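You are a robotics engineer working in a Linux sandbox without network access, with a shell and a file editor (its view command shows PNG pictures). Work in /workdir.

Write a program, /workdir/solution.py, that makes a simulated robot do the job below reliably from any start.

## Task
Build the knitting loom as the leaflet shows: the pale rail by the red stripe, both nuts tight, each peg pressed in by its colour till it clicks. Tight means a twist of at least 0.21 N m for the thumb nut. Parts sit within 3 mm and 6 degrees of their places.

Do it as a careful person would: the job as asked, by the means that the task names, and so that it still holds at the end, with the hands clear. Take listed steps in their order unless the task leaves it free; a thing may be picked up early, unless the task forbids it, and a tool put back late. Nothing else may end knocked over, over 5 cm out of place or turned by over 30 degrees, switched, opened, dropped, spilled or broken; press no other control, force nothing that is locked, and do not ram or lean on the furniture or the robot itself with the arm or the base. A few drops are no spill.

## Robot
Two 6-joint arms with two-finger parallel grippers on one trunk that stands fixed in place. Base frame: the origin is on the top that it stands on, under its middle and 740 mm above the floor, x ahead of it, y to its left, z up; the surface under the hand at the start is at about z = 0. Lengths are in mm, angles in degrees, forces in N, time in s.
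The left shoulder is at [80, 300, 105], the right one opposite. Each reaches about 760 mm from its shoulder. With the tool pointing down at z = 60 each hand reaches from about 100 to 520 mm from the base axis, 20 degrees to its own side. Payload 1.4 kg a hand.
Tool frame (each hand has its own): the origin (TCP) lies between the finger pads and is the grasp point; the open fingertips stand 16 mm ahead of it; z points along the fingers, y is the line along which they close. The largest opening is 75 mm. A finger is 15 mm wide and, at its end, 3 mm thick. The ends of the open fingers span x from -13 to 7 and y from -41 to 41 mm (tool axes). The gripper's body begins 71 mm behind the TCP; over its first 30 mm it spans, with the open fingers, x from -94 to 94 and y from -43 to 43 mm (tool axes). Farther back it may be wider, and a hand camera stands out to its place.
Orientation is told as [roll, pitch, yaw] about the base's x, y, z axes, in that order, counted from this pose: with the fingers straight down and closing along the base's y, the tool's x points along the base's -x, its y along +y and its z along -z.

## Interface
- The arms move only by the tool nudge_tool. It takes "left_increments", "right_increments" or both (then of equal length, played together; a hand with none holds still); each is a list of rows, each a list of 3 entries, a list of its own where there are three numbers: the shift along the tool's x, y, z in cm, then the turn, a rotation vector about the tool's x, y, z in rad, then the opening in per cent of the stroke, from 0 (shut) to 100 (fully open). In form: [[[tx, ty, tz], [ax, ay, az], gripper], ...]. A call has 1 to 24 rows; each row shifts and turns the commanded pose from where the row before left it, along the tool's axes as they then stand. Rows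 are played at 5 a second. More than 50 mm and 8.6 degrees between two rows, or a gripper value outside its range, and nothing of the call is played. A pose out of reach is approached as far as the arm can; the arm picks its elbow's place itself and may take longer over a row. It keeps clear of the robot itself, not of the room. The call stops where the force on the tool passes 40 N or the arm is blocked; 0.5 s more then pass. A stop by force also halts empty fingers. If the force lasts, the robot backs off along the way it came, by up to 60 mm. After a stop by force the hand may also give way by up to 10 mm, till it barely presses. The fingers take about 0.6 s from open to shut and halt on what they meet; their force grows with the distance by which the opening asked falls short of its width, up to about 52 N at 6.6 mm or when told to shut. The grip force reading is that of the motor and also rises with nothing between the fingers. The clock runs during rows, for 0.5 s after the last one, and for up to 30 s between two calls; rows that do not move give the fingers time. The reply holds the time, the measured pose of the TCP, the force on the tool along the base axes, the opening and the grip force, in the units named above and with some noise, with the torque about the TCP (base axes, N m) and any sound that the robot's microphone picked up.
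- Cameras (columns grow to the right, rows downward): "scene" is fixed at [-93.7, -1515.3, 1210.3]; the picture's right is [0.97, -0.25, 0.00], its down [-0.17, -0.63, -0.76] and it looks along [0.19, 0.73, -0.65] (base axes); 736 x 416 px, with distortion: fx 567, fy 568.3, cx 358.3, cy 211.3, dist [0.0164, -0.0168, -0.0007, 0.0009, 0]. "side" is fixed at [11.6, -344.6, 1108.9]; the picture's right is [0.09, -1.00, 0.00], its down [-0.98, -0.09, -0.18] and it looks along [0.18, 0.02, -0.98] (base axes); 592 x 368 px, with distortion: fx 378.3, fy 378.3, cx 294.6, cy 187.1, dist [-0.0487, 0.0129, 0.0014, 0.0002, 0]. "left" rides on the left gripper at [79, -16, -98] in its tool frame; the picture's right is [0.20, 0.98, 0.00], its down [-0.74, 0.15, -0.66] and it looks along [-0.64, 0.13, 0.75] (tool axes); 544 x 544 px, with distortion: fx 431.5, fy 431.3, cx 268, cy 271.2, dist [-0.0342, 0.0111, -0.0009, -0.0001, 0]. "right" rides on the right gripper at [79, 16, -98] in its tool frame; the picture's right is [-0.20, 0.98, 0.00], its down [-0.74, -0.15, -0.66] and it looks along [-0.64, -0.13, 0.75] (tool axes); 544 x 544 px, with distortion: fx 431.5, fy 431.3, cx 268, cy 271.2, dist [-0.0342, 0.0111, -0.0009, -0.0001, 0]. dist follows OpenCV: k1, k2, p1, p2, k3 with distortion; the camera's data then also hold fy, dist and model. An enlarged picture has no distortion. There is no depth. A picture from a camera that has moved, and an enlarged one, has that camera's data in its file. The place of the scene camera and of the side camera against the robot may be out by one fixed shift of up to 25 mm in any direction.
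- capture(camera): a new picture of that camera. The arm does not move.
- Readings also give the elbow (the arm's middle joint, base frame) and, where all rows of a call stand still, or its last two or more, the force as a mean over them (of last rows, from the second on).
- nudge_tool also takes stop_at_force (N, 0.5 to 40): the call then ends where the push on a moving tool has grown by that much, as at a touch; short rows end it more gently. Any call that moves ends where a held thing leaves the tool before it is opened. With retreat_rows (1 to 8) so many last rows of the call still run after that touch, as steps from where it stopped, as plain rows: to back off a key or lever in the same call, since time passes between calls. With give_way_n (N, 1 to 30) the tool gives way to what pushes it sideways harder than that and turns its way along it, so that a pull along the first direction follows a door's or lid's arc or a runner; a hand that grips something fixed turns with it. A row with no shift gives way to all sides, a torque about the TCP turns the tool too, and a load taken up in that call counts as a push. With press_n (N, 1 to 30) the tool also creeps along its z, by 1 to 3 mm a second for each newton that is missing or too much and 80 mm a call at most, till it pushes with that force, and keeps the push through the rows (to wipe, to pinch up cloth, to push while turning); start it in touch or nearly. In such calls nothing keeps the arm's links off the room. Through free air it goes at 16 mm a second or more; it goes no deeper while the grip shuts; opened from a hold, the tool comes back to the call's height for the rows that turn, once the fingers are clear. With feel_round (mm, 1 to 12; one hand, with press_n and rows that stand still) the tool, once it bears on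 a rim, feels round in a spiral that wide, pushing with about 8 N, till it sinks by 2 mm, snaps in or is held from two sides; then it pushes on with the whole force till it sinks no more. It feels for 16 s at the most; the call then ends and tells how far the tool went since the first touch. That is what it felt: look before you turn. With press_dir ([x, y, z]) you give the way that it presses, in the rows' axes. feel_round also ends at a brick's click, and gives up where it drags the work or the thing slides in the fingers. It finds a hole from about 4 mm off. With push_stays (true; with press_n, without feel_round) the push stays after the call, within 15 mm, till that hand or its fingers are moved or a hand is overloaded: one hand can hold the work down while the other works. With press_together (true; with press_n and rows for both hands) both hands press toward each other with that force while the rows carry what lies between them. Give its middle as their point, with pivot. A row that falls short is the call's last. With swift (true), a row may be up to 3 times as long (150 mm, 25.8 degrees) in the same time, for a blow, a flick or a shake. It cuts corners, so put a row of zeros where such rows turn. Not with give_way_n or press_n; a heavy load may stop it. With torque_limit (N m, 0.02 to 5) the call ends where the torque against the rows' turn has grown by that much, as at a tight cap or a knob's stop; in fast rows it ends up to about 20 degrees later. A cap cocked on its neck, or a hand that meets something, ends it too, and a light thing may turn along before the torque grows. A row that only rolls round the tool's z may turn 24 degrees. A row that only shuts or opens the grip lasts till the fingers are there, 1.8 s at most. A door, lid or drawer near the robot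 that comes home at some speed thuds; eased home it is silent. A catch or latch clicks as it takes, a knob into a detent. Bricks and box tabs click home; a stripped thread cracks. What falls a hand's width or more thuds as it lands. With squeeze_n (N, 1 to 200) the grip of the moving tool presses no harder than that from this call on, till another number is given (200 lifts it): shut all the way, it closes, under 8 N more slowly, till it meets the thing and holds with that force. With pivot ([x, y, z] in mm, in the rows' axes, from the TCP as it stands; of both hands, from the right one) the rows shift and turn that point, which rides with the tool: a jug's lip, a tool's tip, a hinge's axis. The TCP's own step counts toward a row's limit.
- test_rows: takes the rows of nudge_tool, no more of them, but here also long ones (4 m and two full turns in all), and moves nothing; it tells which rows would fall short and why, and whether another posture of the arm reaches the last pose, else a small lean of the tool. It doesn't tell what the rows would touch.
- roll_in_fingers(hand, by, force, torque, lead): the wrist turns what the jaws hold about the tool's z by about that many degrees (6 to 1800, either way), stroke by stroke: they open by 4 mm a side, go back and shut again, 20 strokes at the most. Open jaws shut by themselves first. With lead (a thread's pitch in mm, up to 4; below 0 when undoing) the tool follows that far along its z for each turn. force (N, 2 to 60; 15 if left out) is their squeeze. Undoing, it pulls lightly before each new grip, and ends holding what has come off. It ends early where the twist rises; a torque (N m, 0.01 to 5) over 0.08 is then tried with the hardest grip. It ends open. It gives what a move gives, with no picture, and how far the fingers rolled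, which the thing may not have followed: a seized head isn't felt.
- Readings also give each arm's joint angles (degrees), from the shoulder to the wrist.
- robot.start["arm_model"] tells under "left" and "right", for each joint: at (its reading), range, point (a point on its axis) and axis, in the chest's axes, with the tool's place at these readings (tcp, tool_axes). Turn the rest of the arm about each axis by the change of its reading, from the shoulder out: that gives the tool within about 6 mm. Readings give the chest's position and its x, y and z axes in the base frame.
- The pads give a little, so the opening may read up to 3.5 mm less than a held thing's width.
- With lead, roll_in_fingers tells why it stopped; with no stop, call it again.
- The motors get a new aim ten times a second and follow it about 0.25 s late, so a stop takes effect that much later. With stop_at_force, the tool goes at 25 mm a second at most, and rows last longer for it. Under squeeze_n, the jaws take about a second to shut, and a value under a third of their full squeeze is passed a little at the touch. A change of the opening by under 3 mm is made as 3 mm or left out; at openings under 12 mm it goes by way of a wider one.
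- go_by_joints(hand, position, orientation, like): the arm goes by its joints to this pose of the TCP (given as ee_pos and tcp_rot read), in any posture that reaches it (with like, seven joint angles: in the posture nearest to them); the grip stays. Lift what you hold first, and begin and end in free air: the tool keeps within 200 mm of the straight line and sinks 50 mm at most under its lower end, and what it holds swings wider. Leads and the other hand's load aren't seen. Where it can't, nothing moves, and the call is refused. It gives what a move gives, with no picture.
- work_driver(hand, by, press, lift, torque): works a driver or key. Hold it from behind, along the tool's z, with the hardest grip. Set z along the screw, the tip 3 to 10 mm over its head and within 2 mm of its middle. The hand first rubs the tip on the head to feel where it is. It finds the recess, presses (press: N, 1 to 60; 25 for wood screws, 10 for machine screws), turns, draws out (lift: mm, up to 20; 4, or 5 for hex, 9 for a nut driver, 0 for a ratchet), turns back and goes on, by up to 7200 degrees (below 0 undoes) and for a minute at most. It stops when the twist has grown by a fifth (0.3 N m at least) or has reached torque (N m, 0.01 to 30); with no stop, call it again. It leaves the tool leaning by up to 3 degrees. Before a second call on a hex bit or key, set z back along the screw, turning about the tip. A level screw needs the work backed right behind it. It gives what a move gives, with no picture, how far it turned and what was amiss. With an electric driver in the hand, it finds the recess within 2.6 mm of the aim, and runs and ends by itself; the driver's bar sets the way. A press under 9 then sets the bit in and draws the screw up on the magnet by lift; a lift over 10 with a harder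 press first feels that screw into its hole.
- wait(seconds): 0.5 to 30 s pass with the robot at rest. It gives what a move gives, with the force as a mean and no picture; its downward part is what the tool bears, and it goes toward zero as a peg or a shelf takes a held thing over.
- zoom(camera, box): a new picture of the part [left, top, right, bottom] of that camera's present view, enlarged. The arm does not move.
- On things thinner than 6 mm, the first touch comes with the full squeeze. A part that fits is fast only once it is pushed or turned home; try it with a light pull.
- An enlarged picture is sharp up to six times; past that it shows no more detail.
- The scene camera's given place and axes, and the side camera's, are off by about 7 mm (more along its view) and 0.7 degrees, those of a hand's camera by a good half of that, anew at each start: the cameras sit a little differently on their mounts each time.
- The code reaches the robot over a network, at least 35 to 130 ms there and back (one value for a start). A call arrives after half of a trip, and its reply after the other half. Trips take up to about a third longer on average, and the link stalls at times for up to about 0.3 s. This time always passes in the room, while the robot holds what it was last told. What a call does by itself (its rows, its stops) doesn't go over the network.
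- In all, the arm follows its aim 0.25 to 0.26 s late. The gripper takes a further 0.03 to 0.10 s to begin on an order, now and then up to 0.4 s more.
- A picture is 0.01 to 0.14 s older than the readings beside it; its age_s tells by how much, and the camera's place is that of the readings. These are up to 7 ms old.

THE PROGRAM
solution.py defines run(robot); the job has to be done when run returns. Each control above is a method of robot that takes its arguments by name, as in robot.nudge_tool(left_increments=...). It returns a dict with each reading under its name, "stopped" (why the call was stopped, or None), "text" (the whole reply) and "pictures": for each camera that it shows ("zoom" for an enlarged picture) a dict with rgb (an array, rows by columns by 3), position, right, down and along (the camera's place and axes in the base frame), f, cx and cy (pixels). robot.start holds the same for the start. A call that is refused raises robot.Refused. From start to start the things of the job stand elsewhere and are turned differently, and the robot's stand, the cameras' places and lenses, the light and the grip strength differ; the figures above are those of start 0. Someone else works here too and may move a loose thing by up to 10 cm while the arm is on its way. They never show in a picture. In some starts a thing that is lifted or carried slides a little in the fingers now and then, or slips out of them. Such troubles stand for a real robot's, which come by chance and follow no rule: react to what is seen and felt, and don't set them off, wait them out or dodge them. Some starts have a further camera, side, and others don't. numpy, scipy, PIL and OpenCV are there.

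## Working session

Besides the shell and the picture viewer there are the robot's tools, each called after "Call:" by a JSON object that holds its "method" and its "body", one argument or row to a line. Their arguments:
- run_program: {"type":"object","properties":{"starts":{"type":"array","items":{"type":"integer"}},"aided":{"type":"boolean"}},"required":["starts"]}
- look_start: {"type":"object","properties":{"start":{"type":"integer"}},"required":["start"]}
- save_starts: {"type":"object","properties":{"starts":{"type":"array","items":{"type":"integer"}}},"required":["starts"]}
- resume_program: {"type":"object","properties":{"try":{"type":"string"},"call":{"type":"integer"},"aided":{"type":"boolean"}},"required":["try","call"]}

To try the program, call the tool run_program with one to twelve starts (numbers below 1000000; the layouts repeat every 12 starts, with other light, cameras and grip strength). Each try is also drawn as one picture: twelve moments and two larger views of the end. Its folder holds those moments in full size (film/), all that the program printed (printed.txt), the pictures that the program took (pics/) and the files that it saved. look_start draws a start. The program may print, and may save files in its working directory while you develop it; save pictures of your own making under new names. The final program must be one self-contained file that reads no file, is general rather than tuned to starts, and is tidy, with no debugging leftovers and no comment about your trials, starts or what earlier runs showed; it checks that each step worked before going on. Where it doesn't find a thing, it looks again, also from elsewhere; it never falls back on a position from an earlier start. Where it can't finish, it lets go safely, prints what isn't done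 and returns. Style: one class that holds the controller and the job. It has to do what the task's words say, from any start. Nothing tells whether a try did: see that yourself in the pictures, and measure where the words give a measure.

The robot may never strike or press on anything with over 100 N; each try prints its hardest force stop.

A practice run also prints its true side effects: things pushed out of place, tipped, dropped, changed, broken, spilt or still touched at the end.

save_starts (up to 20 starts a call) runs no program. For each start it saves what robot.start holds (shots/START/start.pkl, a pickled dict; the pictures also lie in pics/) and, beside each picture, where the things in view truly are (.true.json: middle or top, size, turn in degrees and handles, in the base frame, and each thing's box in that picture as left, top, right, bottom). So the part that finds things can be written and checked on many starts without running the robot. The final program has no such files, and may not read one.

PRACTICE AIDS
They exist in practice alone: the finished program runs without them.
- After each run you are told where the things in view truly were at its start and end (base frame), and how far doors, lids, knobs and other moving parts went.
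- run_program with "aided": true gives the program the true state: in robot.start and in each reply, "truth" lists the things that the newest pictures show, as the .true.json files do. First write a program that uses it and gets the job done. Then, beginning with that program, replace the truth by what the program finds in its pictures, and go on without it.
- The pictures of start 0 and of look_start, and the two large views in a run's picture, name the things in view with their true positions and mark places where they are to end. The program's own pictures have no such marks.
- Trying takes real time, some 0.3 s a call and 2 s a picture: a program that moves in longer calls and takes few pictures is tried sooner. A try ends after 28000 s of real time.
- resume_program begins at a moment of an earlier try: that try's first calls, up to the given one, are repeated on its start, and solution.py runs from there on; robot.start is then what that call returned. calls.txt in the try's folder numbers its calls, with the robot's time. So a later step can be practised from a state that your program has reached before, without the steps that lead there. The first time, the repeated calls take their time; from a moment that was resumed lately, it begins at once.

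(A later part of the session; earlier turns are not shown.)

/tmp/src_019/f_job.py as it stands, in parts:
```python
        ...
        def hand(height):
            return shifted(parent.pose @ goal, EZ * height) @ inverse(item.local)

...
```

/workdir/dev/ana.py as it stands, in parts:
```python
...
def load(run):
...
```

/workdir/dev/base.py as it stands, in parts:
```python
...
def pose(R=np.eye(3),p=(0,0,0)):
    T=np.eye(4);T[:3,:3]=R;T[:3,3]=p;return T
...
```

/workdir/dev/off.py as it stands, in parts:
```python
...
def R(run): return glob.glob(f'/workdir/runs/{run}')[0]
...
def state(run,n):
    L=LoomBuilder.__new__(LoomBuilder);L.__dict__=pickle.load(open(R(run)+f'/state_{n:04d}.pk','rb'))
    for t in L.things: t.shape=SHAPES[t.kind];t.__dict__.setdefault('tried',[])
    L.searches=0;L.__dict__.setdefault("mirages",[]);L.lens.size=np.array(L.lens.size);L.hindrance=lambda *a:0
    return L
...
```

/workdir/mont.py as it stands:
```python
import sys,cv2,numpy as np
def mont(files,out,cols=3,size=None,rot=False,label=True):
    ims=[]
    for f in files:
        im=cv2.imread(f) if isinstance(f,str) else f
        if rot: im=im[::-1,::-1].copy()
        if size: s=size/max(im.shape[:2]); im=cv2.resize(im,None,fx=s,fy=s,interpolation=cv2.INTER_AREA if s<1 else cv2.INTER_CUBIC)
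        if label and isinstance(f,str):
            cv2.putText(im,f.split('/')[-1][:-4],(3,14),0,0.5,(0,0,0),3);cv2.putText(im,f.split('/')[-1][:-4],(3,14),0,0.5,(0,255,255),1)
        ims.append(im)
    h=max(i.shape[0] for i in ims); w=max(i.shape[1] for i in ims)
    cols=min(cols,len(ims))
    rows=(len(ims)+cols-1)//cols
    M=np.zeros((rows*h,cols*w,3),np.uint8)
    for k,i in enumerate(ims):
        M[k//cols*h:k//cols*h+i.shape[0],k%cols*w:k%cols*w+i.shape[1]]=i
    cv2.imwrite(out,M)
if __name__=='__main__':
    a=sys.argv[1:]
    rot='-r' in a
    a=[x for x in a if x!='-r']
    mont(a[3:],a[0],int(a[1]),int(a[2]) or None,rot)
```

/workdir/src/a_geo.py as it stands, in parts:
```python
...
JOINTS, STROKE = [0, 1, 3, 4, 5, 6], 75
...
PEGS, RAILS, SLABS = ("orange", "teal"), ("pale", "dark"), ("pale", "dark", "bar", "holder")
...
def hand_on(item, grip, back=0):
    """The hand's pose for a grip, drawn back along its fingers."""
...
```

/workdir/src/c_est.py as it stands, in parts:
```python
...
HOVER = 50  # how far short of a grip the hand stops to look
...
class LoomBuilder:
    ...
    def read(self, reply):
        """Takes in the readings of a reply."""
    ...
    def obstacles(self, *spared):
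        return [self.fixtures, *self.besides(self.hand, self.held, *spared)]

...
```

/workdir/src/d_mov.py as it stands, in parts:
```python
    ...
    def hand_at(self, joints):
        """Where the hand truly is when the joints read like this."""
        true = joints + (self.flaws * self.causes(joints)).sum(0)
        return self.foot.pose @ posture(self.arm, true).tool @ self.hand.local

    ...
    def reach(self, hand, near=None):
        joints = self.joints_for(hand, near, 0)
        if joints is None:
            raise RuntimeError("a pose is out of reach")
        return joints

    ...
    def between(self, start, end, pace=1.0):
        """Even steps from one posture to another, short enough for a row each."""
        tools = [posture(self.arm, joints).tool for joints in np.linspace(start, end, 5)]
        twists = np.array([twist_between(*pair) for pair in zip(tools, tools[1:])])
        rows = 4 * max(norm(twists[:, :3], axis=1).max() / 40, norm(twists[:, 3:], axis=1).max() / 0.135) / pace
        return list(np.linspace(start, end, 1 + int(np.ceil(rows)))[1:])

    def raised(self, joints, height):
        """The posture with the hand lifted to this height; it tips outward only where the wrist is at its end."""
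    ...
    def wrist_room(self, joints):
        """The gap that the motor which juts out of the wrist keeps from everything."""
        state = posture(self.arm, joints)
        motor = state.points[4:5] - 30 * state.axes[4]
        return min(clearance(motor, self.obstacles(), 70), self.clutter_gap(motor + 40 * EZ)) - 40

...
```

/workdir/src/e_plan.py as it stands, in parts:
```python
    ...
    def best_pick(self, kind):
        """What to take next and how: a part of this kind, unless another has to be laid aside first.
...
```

```bash
cd /workdir && sed -n 1,110p src/c_est.py; cat dev/off.py; cat dev/t46.py; cat dev/harness.py; ls runs | tail -40
```

```text
# ---------------------------------------------------------------- the controller and the job

CLUTTER_TOP = 160
HOVER = 50  # how far short of a grip the hand stops to look
DETOUR = 4  # the risk that is put on laying a part down and taking it again
HARD = 12  # the risk above which it pays to move something aside
SWEEP = 112  # degrees to either side in a stroke on a nut
# The way of a peg's head as the peg is stood up: away from the rail's side, above the table, the hand's lean.
SWIVEL = ((62, 50, 0), (62, 22.5, 0), (31, 22.5, 0), (31, 45, 2), (22, 59, 4), (12, 65, 6), (1, 67, 6), (22, 80, 6))
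# For each joint, in degrees: its offset, its sag for one N m, and a rest that changes as the arm moves.
FLAWS = np.array([[0] * 6, [0, 0.03, 0.05, 0.4, 0.9, 0.5], [0] * 6])
FLAW_DOUBTS = np.array([[0.1, 1, 1.2, 3, 2, 2.5], [0, 0.05, 0.08, 0.25, 0.3, 0.3], [0.1, 0.05, 0.07, 0.12, 0.15, 0.2]])


class LoomBuilder:
    """Keeps one Kalman filter over the arm's errors and the poses of all things, and does the job by it."""

    def __init__(self, robot):
        self.robot, self.arm = robot, arm_of(robot.start, "right")
        self.flaws, self.covariance = FLAWS.copy(), np.diag(FLAW_DOUBTS.ravel() ** 2)
        self.joints = np.array(robot.start["right_joint angles"])[JOINTS]
        self.frames, self.things, self.mirages, self.held = [], [], [], None
        picture, tool = robot.start["pictures"]["right"], tool_of(robot.start)
        self.grey = grey_of(picture["rgb"])
        self.lens = developed(picture, self.grey)
        self.lens.rgb = None  # DEV
        self.table = thing("table", np.eye(4), [])
        self.foot = self.follow(thing("foot", np.eye(4), []), self.table, spread(0, 5, 0.7, 0))
        self.wrist = Record(pose=tool)
        self.hand = self.follow(thing("hand", tool, []), self.wrist, spread(1.5, 1.5, 0.4, 0.4))
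        mount = frame_of([picture["right"], picture["down"], picture["along"]], picture["position"])
        self.camera = self.follow(thing("camera", mount, []), self.hand, spread(3, 3, 0.5, 0.5))
        self.read(robot.start)
        self.aim, self.sent, self.opening, self.heard = self.joints, tool, STROKE, ""
        self.lead, self.mishaps, self.searches = np.zeros(6), 0, 0
        self.fixtures, self.clutter = fixtures_of(robot.start), np.full(TABLE.shape[:2], 500.0)

    # ------------------------------------------------------------ where everything is

    def follow(self, item, parent, doubt):
        """Takes a thing into the filter."""
        size = len(self.covariance)
        item.slot, self.covariance = slice(size, size + 6), np.pad(self.covariance, (0, 6))
        self.frames.append(item)
        self.tie(item, parent, item.pose, doubt)
        return item

    def tie(self, item, parent, frame, doubt, seat=None):
        """The thing is now at this pose and rides on parent, loose or in a seat."""
        item.parent, item.seat, item.pose, item.local = parent, seat, frame, inverse(parent.pose) @ frame
        self.covariance[item.slot] = self.covariance[:, item.slot] = 0
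        self.loosen(item, doubt)

    def loosen(self, item, doubt):
        """Allows for the thing having moved by this much."""
        own = both(item.parent.pose[:3, :3].T) @ doubt
        self.covariance[item.slot, item.slot] += own @ own.T

    def causes(self, joints):
        """What each of the flaws is multiplied by in this posture."""
        return np.array([np.ones(6), weight_on_joints(posture(self.arm, joints)), np.ones(6)])

    def refresh(self):
        causes = self.causes(self.joints)
        state = posture(self.arm, self.joints + (self.flaws * causes).sum(0))
        self.wrist.pose, self.wrist.rates = self.foot.local @ state.tool, np.tile(state.rates, 3) * causes.ravel()
        for item in self.frames * 3:
            item.pose = item.parent.pose @ item.local

    def rates(self, item):
        """The thing's twist for a change of each number in the filter."""
        if item is self.table:
            return np.zeros((6, len(self.covariance)))
        parent = self.foot if item is self.wrist else item.parent
        rates = lever(item.pose[:3, 3] - parent.pose[:3, 3]) @ self.rates(parent)
        if item is self.wrist:
            rates[:, :FLAWS.size] = item.rates
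        else:
            rates[:, item.slot] = both(parent.pose[:3, :3])
        return rates

    def rates_in_view(self, item):
        return self.rates(item) - lever(item.pose[:3, 3] - self.camera.pose[:3, 3]) @ self.rates(self.camera)

    def doubt_in_view(self, item):
        rates = self.rates_in_view(item)
        return 1.5 * np.linalg.cholesky(rates @ self.covariance @ rates.T + spread(0.3, 0.3, 0.1, 0.1) ** 2)

    def weigh(self, item, sighting):
        """What the fit of one thing means for the filter, and how surprising it is."""
        rates, sight = self.rates_in_view(item), np.r_[item.pose[:3, 3] - self.camera.pose[:3, 3], 0, 0, 0]
        shared = self.covariance @ rates.T
        unsure = rates @ shared + spread(0.1, 0.1, 0.04, 0.03) ** 2 + 0.001 ** 2 * np.outer(sight, sight)
        trust = np.linalg.inv(np.eye(6) + sighting.information @ unsure)
        pull = trust @ (sighting.pull + sighting.information @ twist_between(item.pose, sighting.pose))
        return shared, trust, pull, pull @ unsure @ pull

    def learn(self, item, sighting):
        """Corrects the filter by the fit of one thing; a surprise is put down to something having moved."""
        surprise = self.weigh(item, sighting)[-1]
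        if surprise > 12: note('surprise', item.kind, item.parent.kind if item is not self.hand else '', surprise, sighting.count, sighting.share, twist_between(item.pose, sighting.pose) * DEG)  # DEV
        if surprise > 25 and item is not self.hand:
            moved = item
            while moved.seat and not moved.parent.seen:
                moved = moved.parent
            self.loosen(moved, spread(4, 0, 0, 2) if moved.parent is self.table else spread(1.5, 1.5, 2, 1))
        shared, trust, pull, _ = self.weigh(item, sighting)
        gain, change = shared @ trust, shared @ pull
        self.covariance -= gain @ sighting.information @ shared.T
        self.covariance = (self.covariance + self.covariance.T) / 2
import os
os.environ['OMP_NUM_THREADS']='1';os.environ['OPENBLAS_NUM_THREADS']='1'
import sys,time,pickle,glob,json
sys.path.insert(0,'/workdir')
from mont import mont
exec(''.join(open(f).read()+'\n' for f in sorted(glob.glob('/workdir/src/*.py'))))
os.makedirs('/tmp/off',exist_ok=True);os.chdir('/tmp/off')
exec(open('/workdir/dev/harness.py').read())
cv2.setNumThreads(1)
def R(run): return glob.glob(f'/workdir/runs/{run}')[0]
def loadlog(run):
    log=pickle.load(open(R(run)+'/log.pkl','rb'))
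    files=sorted([f for f in glob.glob(R(run)+'/pics/*.png') if not os.path.basename(f).startswith('000_')],key=lambda f:int(os.path.basename(f).split('_')[0]));i=0
    for n,k,r in log:
        for p in r['pictures'].values(): p['file']=files[i] if i<len(files) else None;i+=1
    return log
def state(run,n):
    L=LoomBuilder.__new__(LoomBuilder);L.__dict__=pickle.load(open(R(run)+f'/state_{n:04d}.pk','rb'))
    for t in L.things: t.shape=SHAPES[t.kind];t.__dict__.setdefault('tried',[])
    L.searches=0;L.__dict__.setdefault("mirages",[]);L.lens.size=np.array(L.lens.size);L.hindrance=lambda *a:0
    return L
def viewat(L,log,n,read=True):
    p=dict(list(log[n-1][2]['pictures'].values())[0]);p['rgb']=cv2.imread(p['file'])[...,::-1].copy()
    w=developed(p,L.grey);w.reply=[r for _,_,r in log[:n] if 'right_ee_pos' in r][-1]
    if read: L.read(w.reply)
    w.camera=L.camera.pose;return w
def show(ims,cols=3,size=None,name='a'): mont(ims,f'/workdir/v/{name}.png',cols,size)
exec(open('/workdir/dev/off.py').read())
run='040_start227';L=state(run,1144);log=pickle.load(open(R(run)+'/log.pkl','rb'));last=None
peg=[t for t in L.things if t.seat==(0,0) and t.parent.kind=='pale']
for i,(n,k,r) in enumerate(log):
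    if n=='nudge_tool' and 1144<=i<1214:
        T=tool_of(last);q=np.array(last['right_joint angles'])[JOINTS];g=[]
        for t,a,_ in k['right_increments']:
            T=T@pose(turn(a),10*np.array(t));q=joints_at(L.arm,T,q);g.append(round(L.room(L.hand_at(q),r['right_width'],peg)[0] if 0 else clearance(place(L.hand_at(q),hand_skin(round(r['right_width']))),peg,40)))
        if min(g)<25: print(i+1,g)
    if 'right_ee_pos' in r: last=r


import pickle as _pk, os as _os, time as _tm, traceback as _tb
np.set_printoptions(precision=2, suppress=True, linewidth=200)
_LOG = open('notes.txt', 'w'); _ST = Record(n=0, t=0.0, v=0, log=[], last=None)
def note(*a):
    print(f'[{_ST.n} t{_ST.t:.0f}]', *[round(float(x), 2) if isinstance(x, (float, np.floating)) else x for x in a], file=_LOG, flush=True)
def _extra(r):
    return [l for l in r['text'].split('\n') if not l.startswith(('left_', 'right_', 'chest', 't:', 'right joints allow', 'stops so far'))]
class _Robot:
    def __init__(s, r): s._r = r; s.start = r.start; s.Refused = r.Refused
    def __getattr__(s, n):
        def f(**k):
            try: r = getattr(s._r, n)(**k)
            finally: _ST.n += 1
            _ST.t = r.get('t', _ST.t); _ST.last = r
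            if n not in ('capture', 'zoom', 'test_rows') and _extra(r): note('!!', n, _extra(r))
            _ST.log.append((n, k, {**r, 'pictures': {c: {a: b for a, b in p.items() if a != 'rgb'} for c, p in r.get('pictures', {}).items()}}))
            return r
        return f
def _draw(w):
    im = np.clip(w.rgb[..., ::-1] * 255, 0, 255).astype(np.uint8).copy(); T = []
    for k, f, C, nt in getattr(w, 'fits', []):
        if f.count:
            U = project(Record(camera=C, f=w.f, centre=w.centre), f.points)
            for u, g in zip(U, f.good): cv2.circle(im, (int(u[0] * 8), int(u[1] * 8)), 6, ((255, 200, 0) if nt else (0, 255, 0)) if g else (255, 0, 255), -1, cv2.LINE_AA, 3)
            T.append((f'{k[:2]}{f.count}/{f.share:.2f}', np.array(im.shape[1::-1]) - U.mean(0)))
    im = im[::-1, ::-1].copy()
    for t, u in T:
        for c, th in (((0, 0, 0), 3), ((0, 255, 255), 1)): cv2.putText(im, t, (int(u[0]) - 30, int(u[1]) + 22), 0, .42, c, th)
    return im
def _record(self, view):
    _os.makedirs('ov', exist_ok=True); _ST.v += 1
    cv2.imwrite(f'ov_{_ST.n:04d}_{_ST.v:03d}.jpg', _draw(view)); view.fits = []
def _trace(self, view, item, sighting, nt=''):
    view.__dict__.setdefault('fits', []).append((item.kind, sighting, view.camera.copy(), nt))
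def _snap(self):
    _pk.dump({k: v for k, v in self.__dict__.items() if k not in ('robot', 'shot', 'reply', 'trouble')}, open(f'state_{_ST.n:04d}.pk', 'wb'))
LoomBuilder.record, LoomBuilder.trace, LoomBuilder.snap = _record, _trace, _snap
def _off(self, goal):
    G = goal.parent.pose @ goal.local; A = unit(self.hand.pose[:2, :2].T); d = (self.held.pose - G)[:3, 3]
    return np.r_[A @ d[:2], d[2], 57.3 * A @ (self.held.pose - G)[:2, 2]]
LoomBuilder.off = _off
def truth(*words):
    return [(t['name'][:8], t['centre'], t['yaw'], t['tilt']) for t in (_ST.last.get('truth') or []) if any(w in t['name'] for w in words)]
def run(robot):
    t0 = _tm.process_time()
    try: main(_Robot(robot))
    except Exception: note(_tb.format_exc()); print(_tb.format_exc()[-700:])
    finally: note('cpu', _tm.process_time() - t0); _pk.dump(_ST.log, open('log.pkl', 'wb'))
def resumed(robot, run, n):
    L = LoomBuilder.__new__(LoomBuilder); L.__dict__ = _pk.load(open(f'/workdir/runs/{run}/state_{n:04d}.pk', 'rb')); L.robot = robot; _ST.n = n
    for t in L.things: t.shape = SHAPES[t.kind]; t.__dict__.setdefault('tried', [])
    if not hasattr(L, 'lens'):
        p = _pk.load(open(f"/workdir/shots/{run.split('start')[1]}/start.pkl", 'rb'))['pictures']['right']; L.lens = Record(f=p['f'], centre=(p['cx'], p['cy']), size=(544, 544))
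    L.__dict__.setdefault('mishaps', 0); L.__dict__.setdefault('mirages', []); L.__dict__.setdefault('searches', 0); L.trouble = None; L.lens.size = np.array(L.lens.size)
    L.read(robot.wait(seconds=0.5)); return L
DEG = np.array([1, 1, 1, 57.3, 57.3, 57.3])
035_start201
035_start202
035_start203
035_start204
035_start205
035_start206
035_start207
035_start208
035_start209
036_start210
036_start211
036_start212
036_start213
036_start214
036_start215
036_start216
036_start217
036_start218
036_start219
036_start220
036_start221
037_start217
038_start217
039_start222
039_start223
039_start224
039_start225
039_start226
039_start227
039_start228
039_start229
039_start230
039_start231
039_start232
039_start233
040_start226
040_start227
041_start226
042_start227
043_start227
```

```bash
cd /workdir && ls runs/040_start227 | grep state | tail -12; cat nt.sh; ./nt.sh 040_start227 1140 1215 220; cat dev/t44.py dev/t41.py dev/t45.py dev/t21.py; cat dev/full.py
```

```text
state_1024.pk
state_1042.pk
state_1062.pk
state_1084.pk
state_1104.pk
state_1118.pk
state_1144.pk
state_1164.pk
state_1177.pk
state_1197.pk
state_1211.pk
state_1238.pk
#!/bin/bash
awk -v a=$2 -v b=$3 '{n=substr($1,2)+0} n>=a&&n<=b' runs/$1/notes.txt | grep -v -E "\] ==" | sed -E 's/ +/ /g; s/ t[0-9]+\]//; s/namespace//; s/np.float64//; s/array//' | cut -c1-${4:-140}
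[1140 !! nudge_tool ['heard: snap']
[1140 press -2.4 [ 0.37 -0.5 -0.22 -0.13 0.26] [-0.88 -0.29 0.2 ] 16.1
[1144 left teal True True [-0.07 0.01 0.9 -0.28 -0.16 -0. ]
[1144 STEP peg 5 of the pale rail
[1148 pick orange [ 126.15 -182.31 6.89] 5.95 (spot=([ 0., 0., 34.]), width=12.5, opening=26.5, heading=180, lean=-28, skew=0, cant=0, direct=False, cost=0.9333333333333333)
[1161 at grip [ 0. 0.24 1.04 -0.14 0.3 0.37] [0.6, 2.4, 6.4]
[1164 held 11.4 [-1.41 -0.05 11.98] [ 0.9 -0. 0.45]
[1169 place risk 2.52
[1169 put down [ 151.84 -109.59 19.05]
[1180 pick orange [ 154.66 -111.02 6.85] 1.11 (spot=([ 0., 0., 51.]), width=16, opening=30, heading=0, lean=0, skew=0, cant=0, direct=True, cost=0.0)
[1194 at grip [ 0.2 -0.72 -0.75 -0.08 -0.06 -0.13] [-1.1, -0.1, 2.5]
[1197 held 14.4 [ 0.29 -0.07 8.34] [-1. -0.01 -0.06]
[1201 swivel [-40. 0. 0.] [ 0.2 -0.1 8.42] [-1. -0.01 -0.06]
[1204 sw [-0.68 1.5 -0.66 0.14 0.02 -0.45] 15.2 [5.5, 3.5, 0.1]
[1205 sw [-0.34 2.15 -1.32 0.31 -0.14 -0.61] 15.2 [-0.1, -1.0, -3.0]
[1206 sw [ 1.56 1.42 -1.27 0.47 -0.33 -0.65] 15.2 [5.6, 1.9, 0.0]
[1207 sw [ 3.1 1.79 -1.66 0.42 -0.82 -0.4 ] 15.2 [5.4, 1.4, -0.2]
[1208 sw [ 3.99 2.3 -1.34 0.52 -1.43 -0.38] 15.2 [5.4, 1.2, 0.8]
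[1209 sw [ 1.8 -1.22 -0.48 -0.13 -0.61 0.03] 15.2 [-4.8, -2.6, -2.1]
[1211 swivelled 14.4 [ 0. -0.27 8.76] [-0.15 -0.01 -0.99]
[1213 surprise teal pale 61.81 103 0.81 [ 0.96 0.54 -0.72 -1.93 1.24 -0.01]
[1213 attempt 0 [0. 0.]
# closest approach to the flared clutter along the commanded paths of logged runs
exec(open('/workdir/dev/off.py').read())
from multiprocessing import Pool
def truegap(L,P):
    c=np.clip(np.rint((P-TABLE[0,0])[:,:2]/CELL),0,np.array(L.clutter.shape)-1).astype(int)
    g=np.maximum(L.clutter[tuple(c.T)]-14*np.minimum(P[:,2],150)/150,P[:,2]-155);i=g.argmin();return g[i],P[i]
def one(run):
    ns=sorted(int(f[-7:-3]) for f in glob.glob(R(run)+'/state_*.pk'));L=state(run,ns[-1]);log=pickle.load(open(R(run)+'/log.pkl','rb'));last=None;out=[]
    for i,(n,k,r) in enumerate(log):
        if n=='nudge_tool' and last is not None and 'right_increments' in k and sum(norm(x[0]) for x in k['right_increments'])>2.5:
            T=tool_of(last);q=np.array(last['right_joint angles'])[JOINTS];best=(99,0)
            for t,a,g in k['right_increments']:
                T=T@pose(turn(a),10*np.array(t));q2=joints_at(L.arm,T,q)
                if q2 is None: break
                q=q2;x=truegap(L,place(L.hand_at(q),hand_skin(round(max(r['right_width'],0)))))
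                if x[0]<best[0]: best=x
            if best[0]<6 and best[1][1]>-800: out.append((i+1,round(best[0]),best[1].round().astype(int).tolist()))
        if 'right_ee_pos' in r: last=r
    return run,sorted(out,key=lambda o:o[1])[:3]
if __name__=='__main__':
    runs=sorted(os.path.basename(d) for a in sys.argv[1:] for d in glob.glob(f'/workdir/runs/{a}_*'))
    for x in Pool(4).map(one,runs): print(*x)
exec(open('/workdir/dev/off.py').read())
run='040_start226'
n=max(x for x in (int(f[-7:-3]) for f in glob.glob(R(run)+'/state_*.pk')) if x<882);L=state(run,n);print(n,L.all_of('stand')[0].pose[:3,3],heading_of(L.all_of('stand')[0].pose[:3,0]))
for it in L.loose('teal'):
    b=L.best_grip([it],L.obstacles());g=b.grip
    print(middle_of(it),b.risk,g.heading,g.lean,g.skew,g.cant,[L.room(hand_on(it,g,k),g.opening,[])[1] for k in(0,50)])
it=min(L.loose('teal'),key=lambda t:t.pose[1,3])
for g in list(grips_for(it))[:15]:
    r=L.risk(it,g,L.obstacles(it));print(g.lean,g.skew,g.cant,round(r,2),[L.room(hand_on(it,g,k),g.opening,[])[1] for k in(0,50)],L.joints_for(hand_on(it,g,50)))
for y in range(-720,-520,20):
    j=int((y+1000)/5);print(y,-100+5*np.flatnonzero(L.clutter[:,j]<=0)[:1])
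exec(open('/workdir/dev/t40.py').read().split("if __name__")[0])
ims=[]
for d in sorted(glob.glob('/workdir/runs/%s_*'%sys.argv[1])):
    run=os.path.basename(d);n=sorted(int(f[-7:-3]) for f in glob.glob(d+'/state_*.pk')); n=[x for x in n if x>30][0]
    im=mapim(state(run,n))[0:300,480:840].copy(); cv2.putText(im,run+' L%d'%(int(run[9:])%12),(5,290),0,0.6,(0,0,0),2); ims.append(im)
show(ims,4)
# dry run of the job code against a fake robot (no vision)
exec(open('/workdir/dev/off.py').read())
import builtins
class Fake:
    class Refused(Exception): pass
    def __init__(s,L): s.L=L;s.cmd=L.sent.copy();s.n=0;s.w=75;s.turn=0;s.snapped=set()
    def test_rows(s,**k): return {'text':'ok'}
    def nudge_tool(s,right_increments,**k):
        L=s.L;s.n+=1;text=''
        assert 1<=len(right_increments)<=24
        for t,a,g in right_increments:
            f=3 if k.get('swift') else 1
            assert norm(t)<=5*f and norm(a)<=0.15*f+1e-3,(t,a)
            assert 0<=g<=100
            s.cmd=s.cmd@pose(turn(a),10*np.array(t))
        tip=place(L.hand.pose,EZ*GRIP_DEPTH);near=L.held or min([t for t in L.things if t.kind not in('stand','holder')],key=lambda t:norm(middle_of(t)-tip)-20*(t.kind in PEGS))
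        if g>0: s.w=g*.75
        elif not L.held: s.w=(near.tried[-1].width if near.tried else 29.5)-.8
        tq=0.08
        if near.kind=='nut' and near.seat and g==0 and near.local[2,3]<70.1: tq=0.5
        if L.held and L.held.kind in PEGS and 40<L.held.pose[2,3]<45 and L.held.pose[2,2]>.99 and id(L.held) not in s.snapped and any('press_home'==f.name for f in _tb.extract_stack()): text='snap';s.snapped.add(id(L.held))
        q=joints_at(L.arm,s.cmd,L.aim)
        return {'right_ee_pos':s.cmd[:3,3],'right_tcp_rot':Rotation.from_matrix(s.cmd[:3,:3]@DOWN).as_euler('xyz',degrees=True),'right_joint angles':np.insert(q,2,0),'right_width':s.w,'right_force':[0,0,0],'right_torque':[0,0,tq],'text':text,'stopped':None}
def look(self,kinds=(),close=None):
    for t in self.things: t.seen=True
LoomBuilder.left_joints=lambda s:np.array(FOLDED);LoomBuilder.look=look;LoomBuilder.survey=lambda s:None;LoomBuilder.snap=lambda s:None
def note(*a):
    if a[0] in('TROUBLE','put down') or (a[0]=='pick' and a[3]>6): print('  ',*a[:4])
for s in sys.argv[1:]:
    L=state(s,48);del L.hindrance;L.robot=Fake(L);L.trouble=None;L.mishaps=0;t0=time.time();L.build();print(s,L.robot.n,round(time.time()-t0))
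def main(robot):
    LoomBuilder(robot).build()
```

```bash
cd /workdir && sed -n 110,223p src/c_est.py; grep -n "def clutter_gaps" -A32 src/b_vis.py; grep -n "def bare_table_in" -B8 -A32 src/b_vis.py; nproc
```

```text
        self.covariance = (self.covariance + self.covariance.T) / 2
        self.flaws += change[:FLAWS.size].reshape(FLAWS.shape)
        for frame in self.frames:
            frame.local = twisted(frame.local, change[frame.slot])
        self.refresh()

    def read(self, reply):
        """Takes in the readings of a reply."""
        joints = joints_at(self.arm, tool_of(reply), np.array(reply["right_joint angles"])[JOINTS])
        kept, rest = np.exp(-norm(joints - self.joints) / 40), slice(FLAWS.size - 6, FLAWS.size)
        self.flaws[-1] *= kept
        self.covariance[rest] *= kept
        self.covariance[:, rest] *= kept
        self.covariance[rest, rest] += (1 - kept ** 2) * np.diag(FLAW_DOUBTS[-1] ** 2)
        self.reply, self.joints, self.width, self.push = reply, joints, reply["right_width"], reply["right_force"][2]
        self.hand.shape = hand_shape(self.width)
        self.refresh()

    def all_of(self, *kinds):
        return [item for item in self.things if item.kind in kinds]

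    def besides(self, *items):
        return [other for other in [self.hand, *self.things] if all(other is not item for item in items)]

    def obstacles(self, *spared):
        return [self.fixtures, *self.besides(self.hand, self.held, *spared)]

    # ------------------------------------------------------------ looking

    def track(self, view, item):
        """Looks for a thing where it should be: True if it is there, False if not, None if hidden."""
        view.camera = self.camera.pose
        others, doubt = self.besides(item), self.doubt_in_view(item)
        sighting = fit(view, item, others, doubt)
        if sighting.count >= 40 and 0.2 < sighting.share < 0.95 and item.parent is self.table:
            slid = drilled_guesses(view, item.kind, 0) if item.kind in RAILS else []
            for twin in [frame for frame in slid if overlap(thing(item.kind, frame), item)] + twins_of(item):
                rival = fit(view, thing(item.kind, twin), others, doubt + spread(2, 0, 0, 1))
                better = convincing(rival) and rival.share > max(sighting.share + 0.04, 0.75)
                if better and lead_of(view, rival, sighting) > 20:
                    note('TWIN', item.kind, sighting.count, sighting.share, rival.count, rival.share, lead_of(view, rival, sighting), roll_of(twin))  # DEV
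                    self.tie(item, self.table, twin, LAID)
                    sighting = rival
        self.trace(view, item, sighting)  # DEV
        lost = item.missed and item.parent is self.table
        if convincing(sighting) or (sighting.count >= 25 and sighting.share > 0.55 and not lost):
            self.learn(item, sighting)
            item.missed = 0
            return True
        return False if sighting.count >= 50 and sighting.share < 0.4 else None

    def discover(self, view, kind, fallen):
        """Adds the things of this kind that lie in the view, or moves those there that are not where they were."""
        view.camera = self.camera.pose
        doubt = spread(3, 1, 0.5, 4) if self.all_of("stand") else spread(6, 6, 3, 3)
        sure = [item for item in self.things if item.seen or (item.seen is None and item.kind != kind)]
        for sighting in detect(view, kind, [self.hand, *sure], doubt, fallen):
            found = sighting.item
            if any(item.kind == kind and overlap(found, item) for item in sure):
                continue
            strays = [item for item in self.all_of(kind) if not item.seen and item.parent is self.table]
            full = len(self.all_of(kind)) >= COUNT[kind]
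            strays = ([item for item in strays if overlap(found, item)]
                      or [item for item in strays if distance(item, found) < 20 + 130 * max(full, item.missed)])
            if strays:
                found = min(strays, key=lambda item: distance(item, sighting.item) - 100 * item.missed)
                about = level((0, 0, 0), 180 * (kind == "holder" and found.pose[:, 0] @ sighting.pose[:, 0] < 0))
                sighting.pose = sighting.pose @ about
                self.tie(found, self.table, sighting.item.pose @ about, sighting.doubt)
            elif full:
                continue
            else:
                self.things.append(self.follow(found, self.table, sighting.doubt))
            self.learn(found, sighting)
            found.seen, found.missed = True, 0
            self.trace(view, found, sighting, "new")  # DEV
            if fallen:
                break

    def forget(self, item):
        self.things = [other for other in self.things if other is not item and other.parent is not item]

    def discover_standing(self, view, parent):
        """Adds the pegs that stand in the holes of the holder."""
        for seat, colour in product(HOLES[parent.kind], PEGS):
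            if any(item.parent is parent and item.seat == seat for item in self.things):
                continue
            view.camera = self.camera.pose
            peg = thing(colour, parent.pose @ pose(at=(*seat, HEIGHT[parent.kind] - PEG_SPIGOT)))
            pixels = project(view, place(peg.pose, np.outer([16, 30, 52], EZ)))
            if in_picture(view, pixels).all() and likeness(colours_at(view, pixels[None]), colour).mean() > 0.6:
                sighting = fit(view, peg, self.besides(), IN_HOLE + spread(0.5, 0.5, 0, 0))
                if sighting.count >= 35 and sighting.share > 0.75:
                    self.things.append(self.follow(peg, parent, IN_HOLE))
                    peg.seat, peg.seen = seat, self.track(view, peg)

    def study(self, view, kinds=()):
        """Checks all known things against a view and searches it for more of these kinds."""
        view.mirages = self.mirages
        for item in sorted(self.things, key=lambda item: -item.shape[0].radius):
            item.seen = self.track(view, item)
            item.missed += item.seen is False
        for item in self.things:
            if item.seen and item.seat and item.parent.seen is None:
                item.parent.seen = True
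        lost = {item.kind for item in self.things if item.missed and item.parent is self.table}
        kinds = [kind for kind in COUNT if kind in kinds or kind in lost]
        for kind in kinds:
            if kind in PEGS:
                for holder in self.all_of("holder"):
                    self.discover_standing(view, holder)
            if sum(bool(item.seen) for item in self.all_of(kind)) < COUNT[kind]:
                self.discover(view, kind, fallen=kind in lost or self.searches > 0)

424:def clutter_gaps(covered, things):
425-    """For each cell of the table, how far it is from large things that aren't part of the kit."""
426-    covered = np.uint8(covered)
427-    for item in things:
428-        cells = (place(item.pose, thing_skin(item.kind)) - TABLE[0, 0])[:, 1::-1] / CELL
429-        cv2.polylines(covered, [cv2.convexHull(cells.astype(np.int32))], True, 0, 11)
430-    _, labels, stats, _ = cv2.connectedComponentsWithStats(cv2.morphologyEx(covered, cv2.MORPH_OPEN, np.ones((2, 2))))
431-    clutter = np.uint8((labels > 0) & (stats[labels, cv2.CC_STAT_AREA] > 300))
432-    clutter = cv2.morphologyEx(clutter, cv2.MORPH_CLOSE, np.ones((15, 15)))
433-    outside, inside = (cv2.distanceTransform(mask, cv2.DIST_L2, 5) for mask in (1 - clutter, clutter))
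434-    return CELL * np.minimum(outside - inside, 100)
405-        fits = [other for other in fits if distance(other.item, best.item) > room]
406-    return found
407-
408-
409-CELL = 5
410-TABLE = np.moveaxis(np.mgrid[-100:700:CELL, -1000:400:CELL, 0:1][..., 0], 0, -1).astype(float)
411-
412-
413:def bare_table_in(view, things):
414-    """Which cells of the table a view shows, and which of them look bare."""
415-    pixels = project(view, TABLE)
416-    shown = in_sight(view, TABLE, things, 8) & (norm(TABLE - view.camera[:3, 3], axis=2) < 700)
417-    light = np.log(cv2.GaussianBlur(np.maximum(view.rgb.mean(2), 0), (0, 0), 1) + 0.05)
418-    colour = cv2.blur(view.rgb, (5, 5))
419-    busy = cv2.morphologyEx(light, cv2.MORPH_GRADIENT, np.ones((5, 5))) > 0.2
420-    covered = cv2.dilate(np.uint8(busy | (np.ptp(colour, axis=2) > 0.16 * (colour.max(2) + 0.05))), np.ones((11, 11)))
421-    return shown, shown & (cv2.remap(covered, pixels.astype(np.float32), None, cv2.INTER_NEAREST) == 0)
422-
423-
424-def clutter_gaps(covered, things):
425-    """For each cell of the table, how far it is from large things that aren't part of the kit."""
426-    covered = np.uint8(covered)
427-    for item in things:
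428-        cells = (place(item.pose, thing_skin(item.kind)) - TABLE[0, 0])[:, 1::-1] / CELL
429-        cv2.polylines(covered, [cv2.convexHull(cells.astype(np.int32))], True, 0, 11)
430-    _, labels, stats, _ = cv2.connectedComponentsWithStats(cv2.morphologyEx(covered, cv2.MORPH_OPEN, np.ones((2, 2))))
431-    clutter = np.uint8((labels > 0) & (stats[labels, cv2.CC_STAT_AREA] > 300))
432-    clutter = cv2.morphologyEx(clutter, cv2.MORPH_CLOSE, np.ones((15, 15)))
433-    outside, inside = (cv2.distanceTransform(mask, cv2.DIST_L2, 5) for mask in (1 - clutter, clutter))
434-    return CELL * np.minimum(outside - inside, 100)
2
```

```bash
cd /workdir && cat > dev/t47.py <<'E'
exec(open('/workdir/dev/off.py').read())
run='040_start227';L=state(run,1177);log=pickle.load(open(R(run)+'/log.pkl','rb'))
for i in range(1176,1186): print(i+1,log[i][0],len(log[i][1].get('right_increments',[])),log[i][2].get('right_width'),log[i][2].get('right_joint angles'),log[i][2].get('t'),log[i][2].get('right_force'))
c=L.best_pick('orange');hover=hand_on(c.item,c.grip,HOVER);L.opening=STROKE
print(L.hand.pose[:3,3],hover[:3,3],L.width)
for t in L.things:
    if t.kind in PEGS: print(t.kind,t.seat,t.parent.kind,t.pose[:3,3])
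goal=L.reach(hover)
def room(j): return np.r_[L.room(L.hand_at(j),75,L.obstacles(),None),L.wrist_room(j)]
print(room(L.aim),room(goal))
for h in range(40,221,20):
    s,e=L.raised(L.aim,h),L.raised(goal,h)
    print(h,[round(room(j)[0]) for j in L.between(L.aim,s,.5)],[round(room(j)[0]) for j in L.between(s,e,.5)],[round(room(j)[0]) for j in L.between(e,goal,.5)])
E
python3 dev/t47.py
```

```text
1177 capture 0 None None None None
1178 nudge_tool 2 30.4 [26.4, -26.3, 0.0, 151.3, 48.4, 62.6, 100.8] 1501.0 [-3.8, 0.2, -1.6]
1179 test_rows 15 None None None None
1180 test_rows 15 None None None None
1181 nudge_tool 2 74.5 [26.9, -27.3, 0.0, 151.6, 51.3, 61.6, 101.4] 1502.5 [-2.4, -0.5, 3.7]
1182 test_rows 10 None None None None
1183 nudge_tool 24 74.9 [69.3, -1.3, 0.0, 118.2, 60.1, 87.6, -26.7] 1508.3 [-1.8, -3.6, -0.1]
1184 nudge_tool 3 74.9 [71.4, -0.2, 0.0, 116.7, 60.8, 89.1, -33.3] 1509.6 [0.4, -4.1, -1.5]
1185 capture 0 None None None None
1186 zoom 0 None None None None
[ 157.56 -122.3    48.27] [149.38 -88.67  67.56] 23.6
orange (-40, 0) dark [ 301.67 -187.64   44.75]
orange (40, 0) dark [ 301.66 -107.59   44.43]
orange (-80, 0) pale [ 245.39 -227.51   45.96]
teal (80, 0) dark [301.65 -67.7   45.42]
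teal (-40, 0) pale [ 245.56 -187.65   45.47]
orange None table [ 161.09 -138.24    5.39]
teal (-80, 0) dark [ 301.75 -227.72   44.37]
teal (0, 0) dark [ 301.71 -147.62   44.14]
orange (0, 0) pale [ 245.4  -147.76   45.65]
teal (40, 0) pale [ 245.58 -107.65   44.87]
[ -5.52 287.95  30.  ] [ 30.   315.97  30.  ]
40 [-6] [-1, -2, -5, -4, -5, -1, 0, -4, -3, -3, -3, -3, 0, -1, 0, 2, 6, 8, 11, 12, 8, 6, 8, 5, 1, -2, -2, 2, 8, 4, -1, -1, 5, 9, 14, 18, 22, 25, 28, 29, 28, 25, 28, 30, 30, 30, 30] [30]
60 [-2] [-1, -2, -5, -3, -4, 0, 1, -3, -4, -4, -4, -2, 2, 0, 2, 6, 9, 12, 13, 13, 8, 8, 9, 7, 4, 1, -1, 3, 9, 5, 2, 2, 6, 11, 16, 19, 23, 26, 28, 30, 29, 27, 28, 30, 30, 30, 30] [30]
80 [-5, 0] [1, -1, -3, -2, 0, 3, 2, 1, 3, 4, 6, 10, 15, 16, 17, 18, 22, 21, 19, 17, 15, 13, 13, 15, 12, 9, 8, 12, 16, 16, 15, 15, 16, 19, 21, 25, 29, 30, 30, 30, 30, 30, 30, 30, 30, 30, 30] [30]
100 [-4, 1, 7] [6, 6, 8, 11, 13, 15, 16, 18, 22, 23, 25, 27, 29, 30, 30, 30, 29, 29, 27, 29, 27, 27, 28, 29, 27, 27, 27, 28, 30, 30, 30, 29, 30, 30, 30, 30, 30, 30, 30, 30, 30, 30, 30, 30, 30, 30, 30] [30, 30]
120 [-3, -1, 6, 20] [21, 24, 27, 30, 30, 30, 30, 30, 30, 30, 30, 30, 30, 30, 30, 30, 30, 30, 30, 30, 30, 30, 30, 30, 30, 30, 30, 30, 30, 30, 30, 30, 30, 30, 30, 30, 30, 30, 30, 30, 30, 30, 30, 30, 30, 30, 30] [30, 30, 30]
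140 [-3, -2, 5, 20, 25] [29, 30, 30, 30, 30, 30, 30, 30, 30, 30, 30, 30, 30, 30, 30, 30, 30, 30, 30, 30, 30, 30, 30, 30, 30, 30, 30, 30, 30, 30, 30, 30, 30, 30, 30, 30, 30, 30, 30, 30, 30, 30, 30, 30, 30, 30, 30] [30, 30, 30, 30]
160 [-3, -4, 4, 21, 29, 29] [30, 30, 30, 30, 30, 30, 30, 30, 30, 30, 30, 30, 30, 30, 30, 30, 30, 30, 30, 30, 30, 30, 30, 30, 30, 30, 30, 30, 30, 30, 30, 30, 30, 30, 30, 30, 30, 30, 30, 30, 30, 30, 30, 30, 30, 30, 30] [30, 30, 30, 30, 30]
180 [-2, -5, 3, 21, 30, 30, 30] [30, 30, 30, 30, 30, 30, 30, 30, 30, 30, 30, 30, 30, 30, 30, 30, 30, 30, 30, 30, 30, 30, 30, 30, 30, 30, 30, 30, 30, 30, 30, 30, 30, 30, 30, 30, 30, 30, 30, 30, 30, 30, 30, 30, 30, 30, 30] [30, 30, 30, 30, 30, 30]
200 [-3, -4, 4, 22, 30, 30, 30, 30] [30, 30, 30, 30, 30, 30, 30, 30, 30, 30, 30, 30, 30, 30, 30, 30, 30, 30, 30, 30, 30, 30, 30, 30, 30, 30, 30, 30, 30, 30, 30, 30, 30, 30, 30, 30, 30, 30, 30, 30, 30, 30, 30, 30, 30, 30, 30] [30, 30, 30, 30, 30, 30, 30]
220 [-4, -3, 5, 22, 30, 30, 30, 30, 30] [30, 30, 30, 30, 30, 30, 30, 30, 30, 30, 30, 30, 30, 30, 30, 30, 30, 30, 30, 30, 30, 30, 30, 30, 30, 30, 30, 30, 30, 30, 30, 30, 30, 30, 30, 30, 30, 30, 30, 30, 30, 30, 30, 30, 30, 30, 30] [30, 30, 30, 30, 30, 30, 30, 30, 30]
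```

```bash
cd /workdir && cat dev/t40.py; ls runs | grep -E "^03[0-5]" | tr '\n' ' '; ls runs/035_start200 | head -8; ls runs/040_start226 | grep state | tr '\n' ' '; ./nt.sh 040_start226 860 900 200
```

```text
exec(open('/workdir/dev/off.py').read())
def mapim(L):
    im=np.full((*L.clutter.shape,3),255,np.uint8)
    im[L.clutter<25]=(200,230,255); im[L.clutter<=0]=(0,0,200)
    im=cv2.resize(im,None,fx=3,fy=3,interpolation=0)
    for t in L.things:
        c=(place(t.pose,thing_skin(t.kind))-TABLE[0,0])[:,1::-1]/CELL*3
        cv2.polylines(im,[cv2.convexHull(c.astype(np.int32))],True,(0,120,0),1)
    return im[::-1,::-1].copy()
if __name__=='__main__':
    ims=[]
    for run in sys.argv[1:]:
        n=sorted(int(f[-7:-3]) for f in glob.glob(R(run)+'/state_*.pk')); n=[x for x in n if x>30][0]
        im=mapim(state(run,n)); cv2.putText(im,run,(5,470),0,0.8,(0,0,0),2); ims.append(im)
    show(ims,3,530)
030_start156 030_start157 030_start158 030_start159 030_start160 030_start161 030_start162 030_start163 030_start164 030_start165 030_start166 030_start167 031_start168 031_start169 031_start170 031_start171 031_start172 031_start173 031_start174 031_start175 031_start176 031_start177 031_start178 031_start179 032_start180 032_start181 032_start182 032_start183 032_start184 032_start185 033_start186 033_start187 033_start188 033_start189 033_start190 033_start191 033_start192 033_start193 033_start194 033_start195 033_start196 033_start197 034_start190 035_start198 035_start199 035_start200 035_start201 035_start202 035_start203 035_start204 035_start205 035_start206 035_start207 035_start208 035_start209 calls.txt
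film.png
log.pkl
notes.txt
ov_0049_001.jpg
ov_0049_002.jpg
ov_0049_003.jpg
ov_0049_004.jpg
state_0000.pk state_0001.pk state_0049.pk state_0076.pk state_0092.pk state_0117.pk state_0136.pk state_0159.pk state_0175.pk state_0199.pk state_0208.pk state_0233.pk state_0249.pk state_0278.pk state_0290.pk state_0317.pk state_0352.pk state_0449.pk state_0477.pk state_0491.pk state_0517.pk state_0531.pk state_0606.pk state_0633.pk state_0668.pk state_0693.pk state_0722.pk state_0749.pk state_0771.pk state_0797.pk state_0809.pk state_0836.pk state_0850.pk state_0872.pk state_0900.pk state_0915.pk state_0938.pk state_0951.pk state_0973.pk state_0993.pk state_1006.pk state_1032.pk state_1055.pk state_1073.pk state_1096.pk state_1111.pk state_1134.pk state_1153.pk state_1156.pk state_1176.pk state_1189.pk state_1211.pk state_1234.pk state_1250.pk state_1268.pk state_1281.pk state_1303.pk state_1321.pk state_1344.pk state_1361.pk state_1375.pk state_1397.pk [860 in orange [-0.94 0.17 10.13 0.12 0.08] 0.2
[861 in orange [-0.6 0.67 8.01 0.12 -0.01] 1.9
[862 press 6.01 [-0.5 0.02 6.3 0.11 -0.12] [ 0.35 -0.46 -0.03] 4.5
[863 press 4.51 [-0.48 0.36 4.9 0.11 -0.12] [ 0.62 -0.4 -0.07] 6.7
[864 press 3.01 [-0.55 -0.08 3.79 0.21 -0.13] [ 0.89 -0.58 -0.1 ] 9.5
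[865 press 1.51 [-0.41 0.28 2.88 0.31 -0.13] [ 1.14 -0.44 -0.13] 11.7
[866 press 0.01 [-0.38 -0.27 2.27 0.52 -0.04] [ 1.23 -0.56 -0.15] 12.9
[867 press -1.49 [-0.28 -0.29 0.56 0.61 -0.15] [ 1.17 -0.35 -0.15] 9.9
[868 !! nudge_tool ['heard: snap']
[868 press -2.99 [-0.5 0.26 -0.25 0.61 -0.15] [ 0.99 -0.05 -0.13] 9.8
[872 left orange True True [0.08 0.21 0.46 0.76 0.23 0. ]
[872 STEP peg 5 of the dark rail
[882 pick teal [ 350.71 -531.8 6.7 ] 5.97 (spot=([ 0., 0., 51.]), width=16, opening=30, heading=180, lean=15, skew=0, cant=0, direct=False, cost=0.5)
[886 surprise orange table 12.29 86 0.97 [-0.5 0.77 -0.67 0.02 0.12 0.17]
[887 surprise teal table 14.86 56 0.98 [-0.21 0.3 -0.4 -0.04 0.02 0.04]
[897 at grip [-0.19 1.75 -0.16 -0.05 -0.15 0.02] [-0.6, 0.1, 1.9]
[900 held 14.5 [-0.53 -0.96 11.07] [ 0.96 -0.01 -0.29]
```

```bash
cd /workdir && python3 dev/t40.py 040_start226 040_start227 035_start199 035_start201 035_start204 035_start205 && python3 dev/t41.py
```

```text
872 [ 271.64 -154.52   -0.27] -90.75628634592115
[ 311.02 -401.12    6.77] 7.221017052060036 90 0 0 0 [np.float64(111.8914794921875), np.float64(111.8914794921875)]
[ 350.71 -531.8     6.7 ] 5.966231152074804 180 15 0 0 [np.float64(20.0), np.float64(32.95349884033203)]
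[ 337.77 -609.9     6.87] 6.170351764805867 180 0 0 0 [np.float64(17.984500885009766), np.float64(17.984500885009766)]
0 0 0 6.57 [np.float64(7.0), np.float64(10.984498977661133)] [ -39.14   28.31   80.7    68.86   88.18 -108.25]
0 18 0 inf [np.float64(-5.0), np.float64(-5.0)] None
0 -18 0 25.4 [np.float64(-10.984498977661133), np.float64(-7.0)] [-38.98  31.27  76.16  70.42  88.23 -90.08]
0 0 12 5.21 [np.float64(24.9844970703125), np.float64(35.968997955322266)] [ -41.15   15.22   99.98   51.02   84.66 -110.1 ]
0 0 -12 inf [np.float64(-25.0), np.float64(-30.0)] None
15 0 0 inf [np.float64(-14.0), np.float64(-14.0)] None
15 18 0 inf [np.float64(-10.0), np.float64(-10.0)] None
15 -18 0 21.54 [np.float64(-7.0), np.float64(-7.0)] [-47.4   31.86  74.26  72.99  73.23 -98.62]
15 0 12 inf [np.float64(5.0), np.float64(14.0)] None
15 0 -12 inf [np.float64(-25.0), np.float64(-30.984498977661133)] None
-15 0 0 5.3 [np.float64(10.0), np.float64(10.0)] [ -30.9    26.     88.42   61.75  103.12 -100.32]
-15 18 0 inf [np.float64(-5.0), np.float64(5.0)] None
-15 -18 0 22.04 [np.float64(-7.0), np.float64(-7.0)] [-31.08  34.42  75.46  71.09 103.   -81.81]
-15 0 12 5.64 [np.float64(25.0), np.float64(35.0)] [ -32.06   13.01  107.31   43.16  101.01 -104.63]
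-15 0 -12 36.11 [np.float64(-10.984498977661133), np.float64(-20.0)] [-30.34  41.38  64.95  82.62 104.13 -96.24]
-720 [410]
-700 [410]
-680 [410]
-660 [410]
-640 [400]
-620 [400]
-600 [405]
-580 [410]
-560 [480]
-540 []
```

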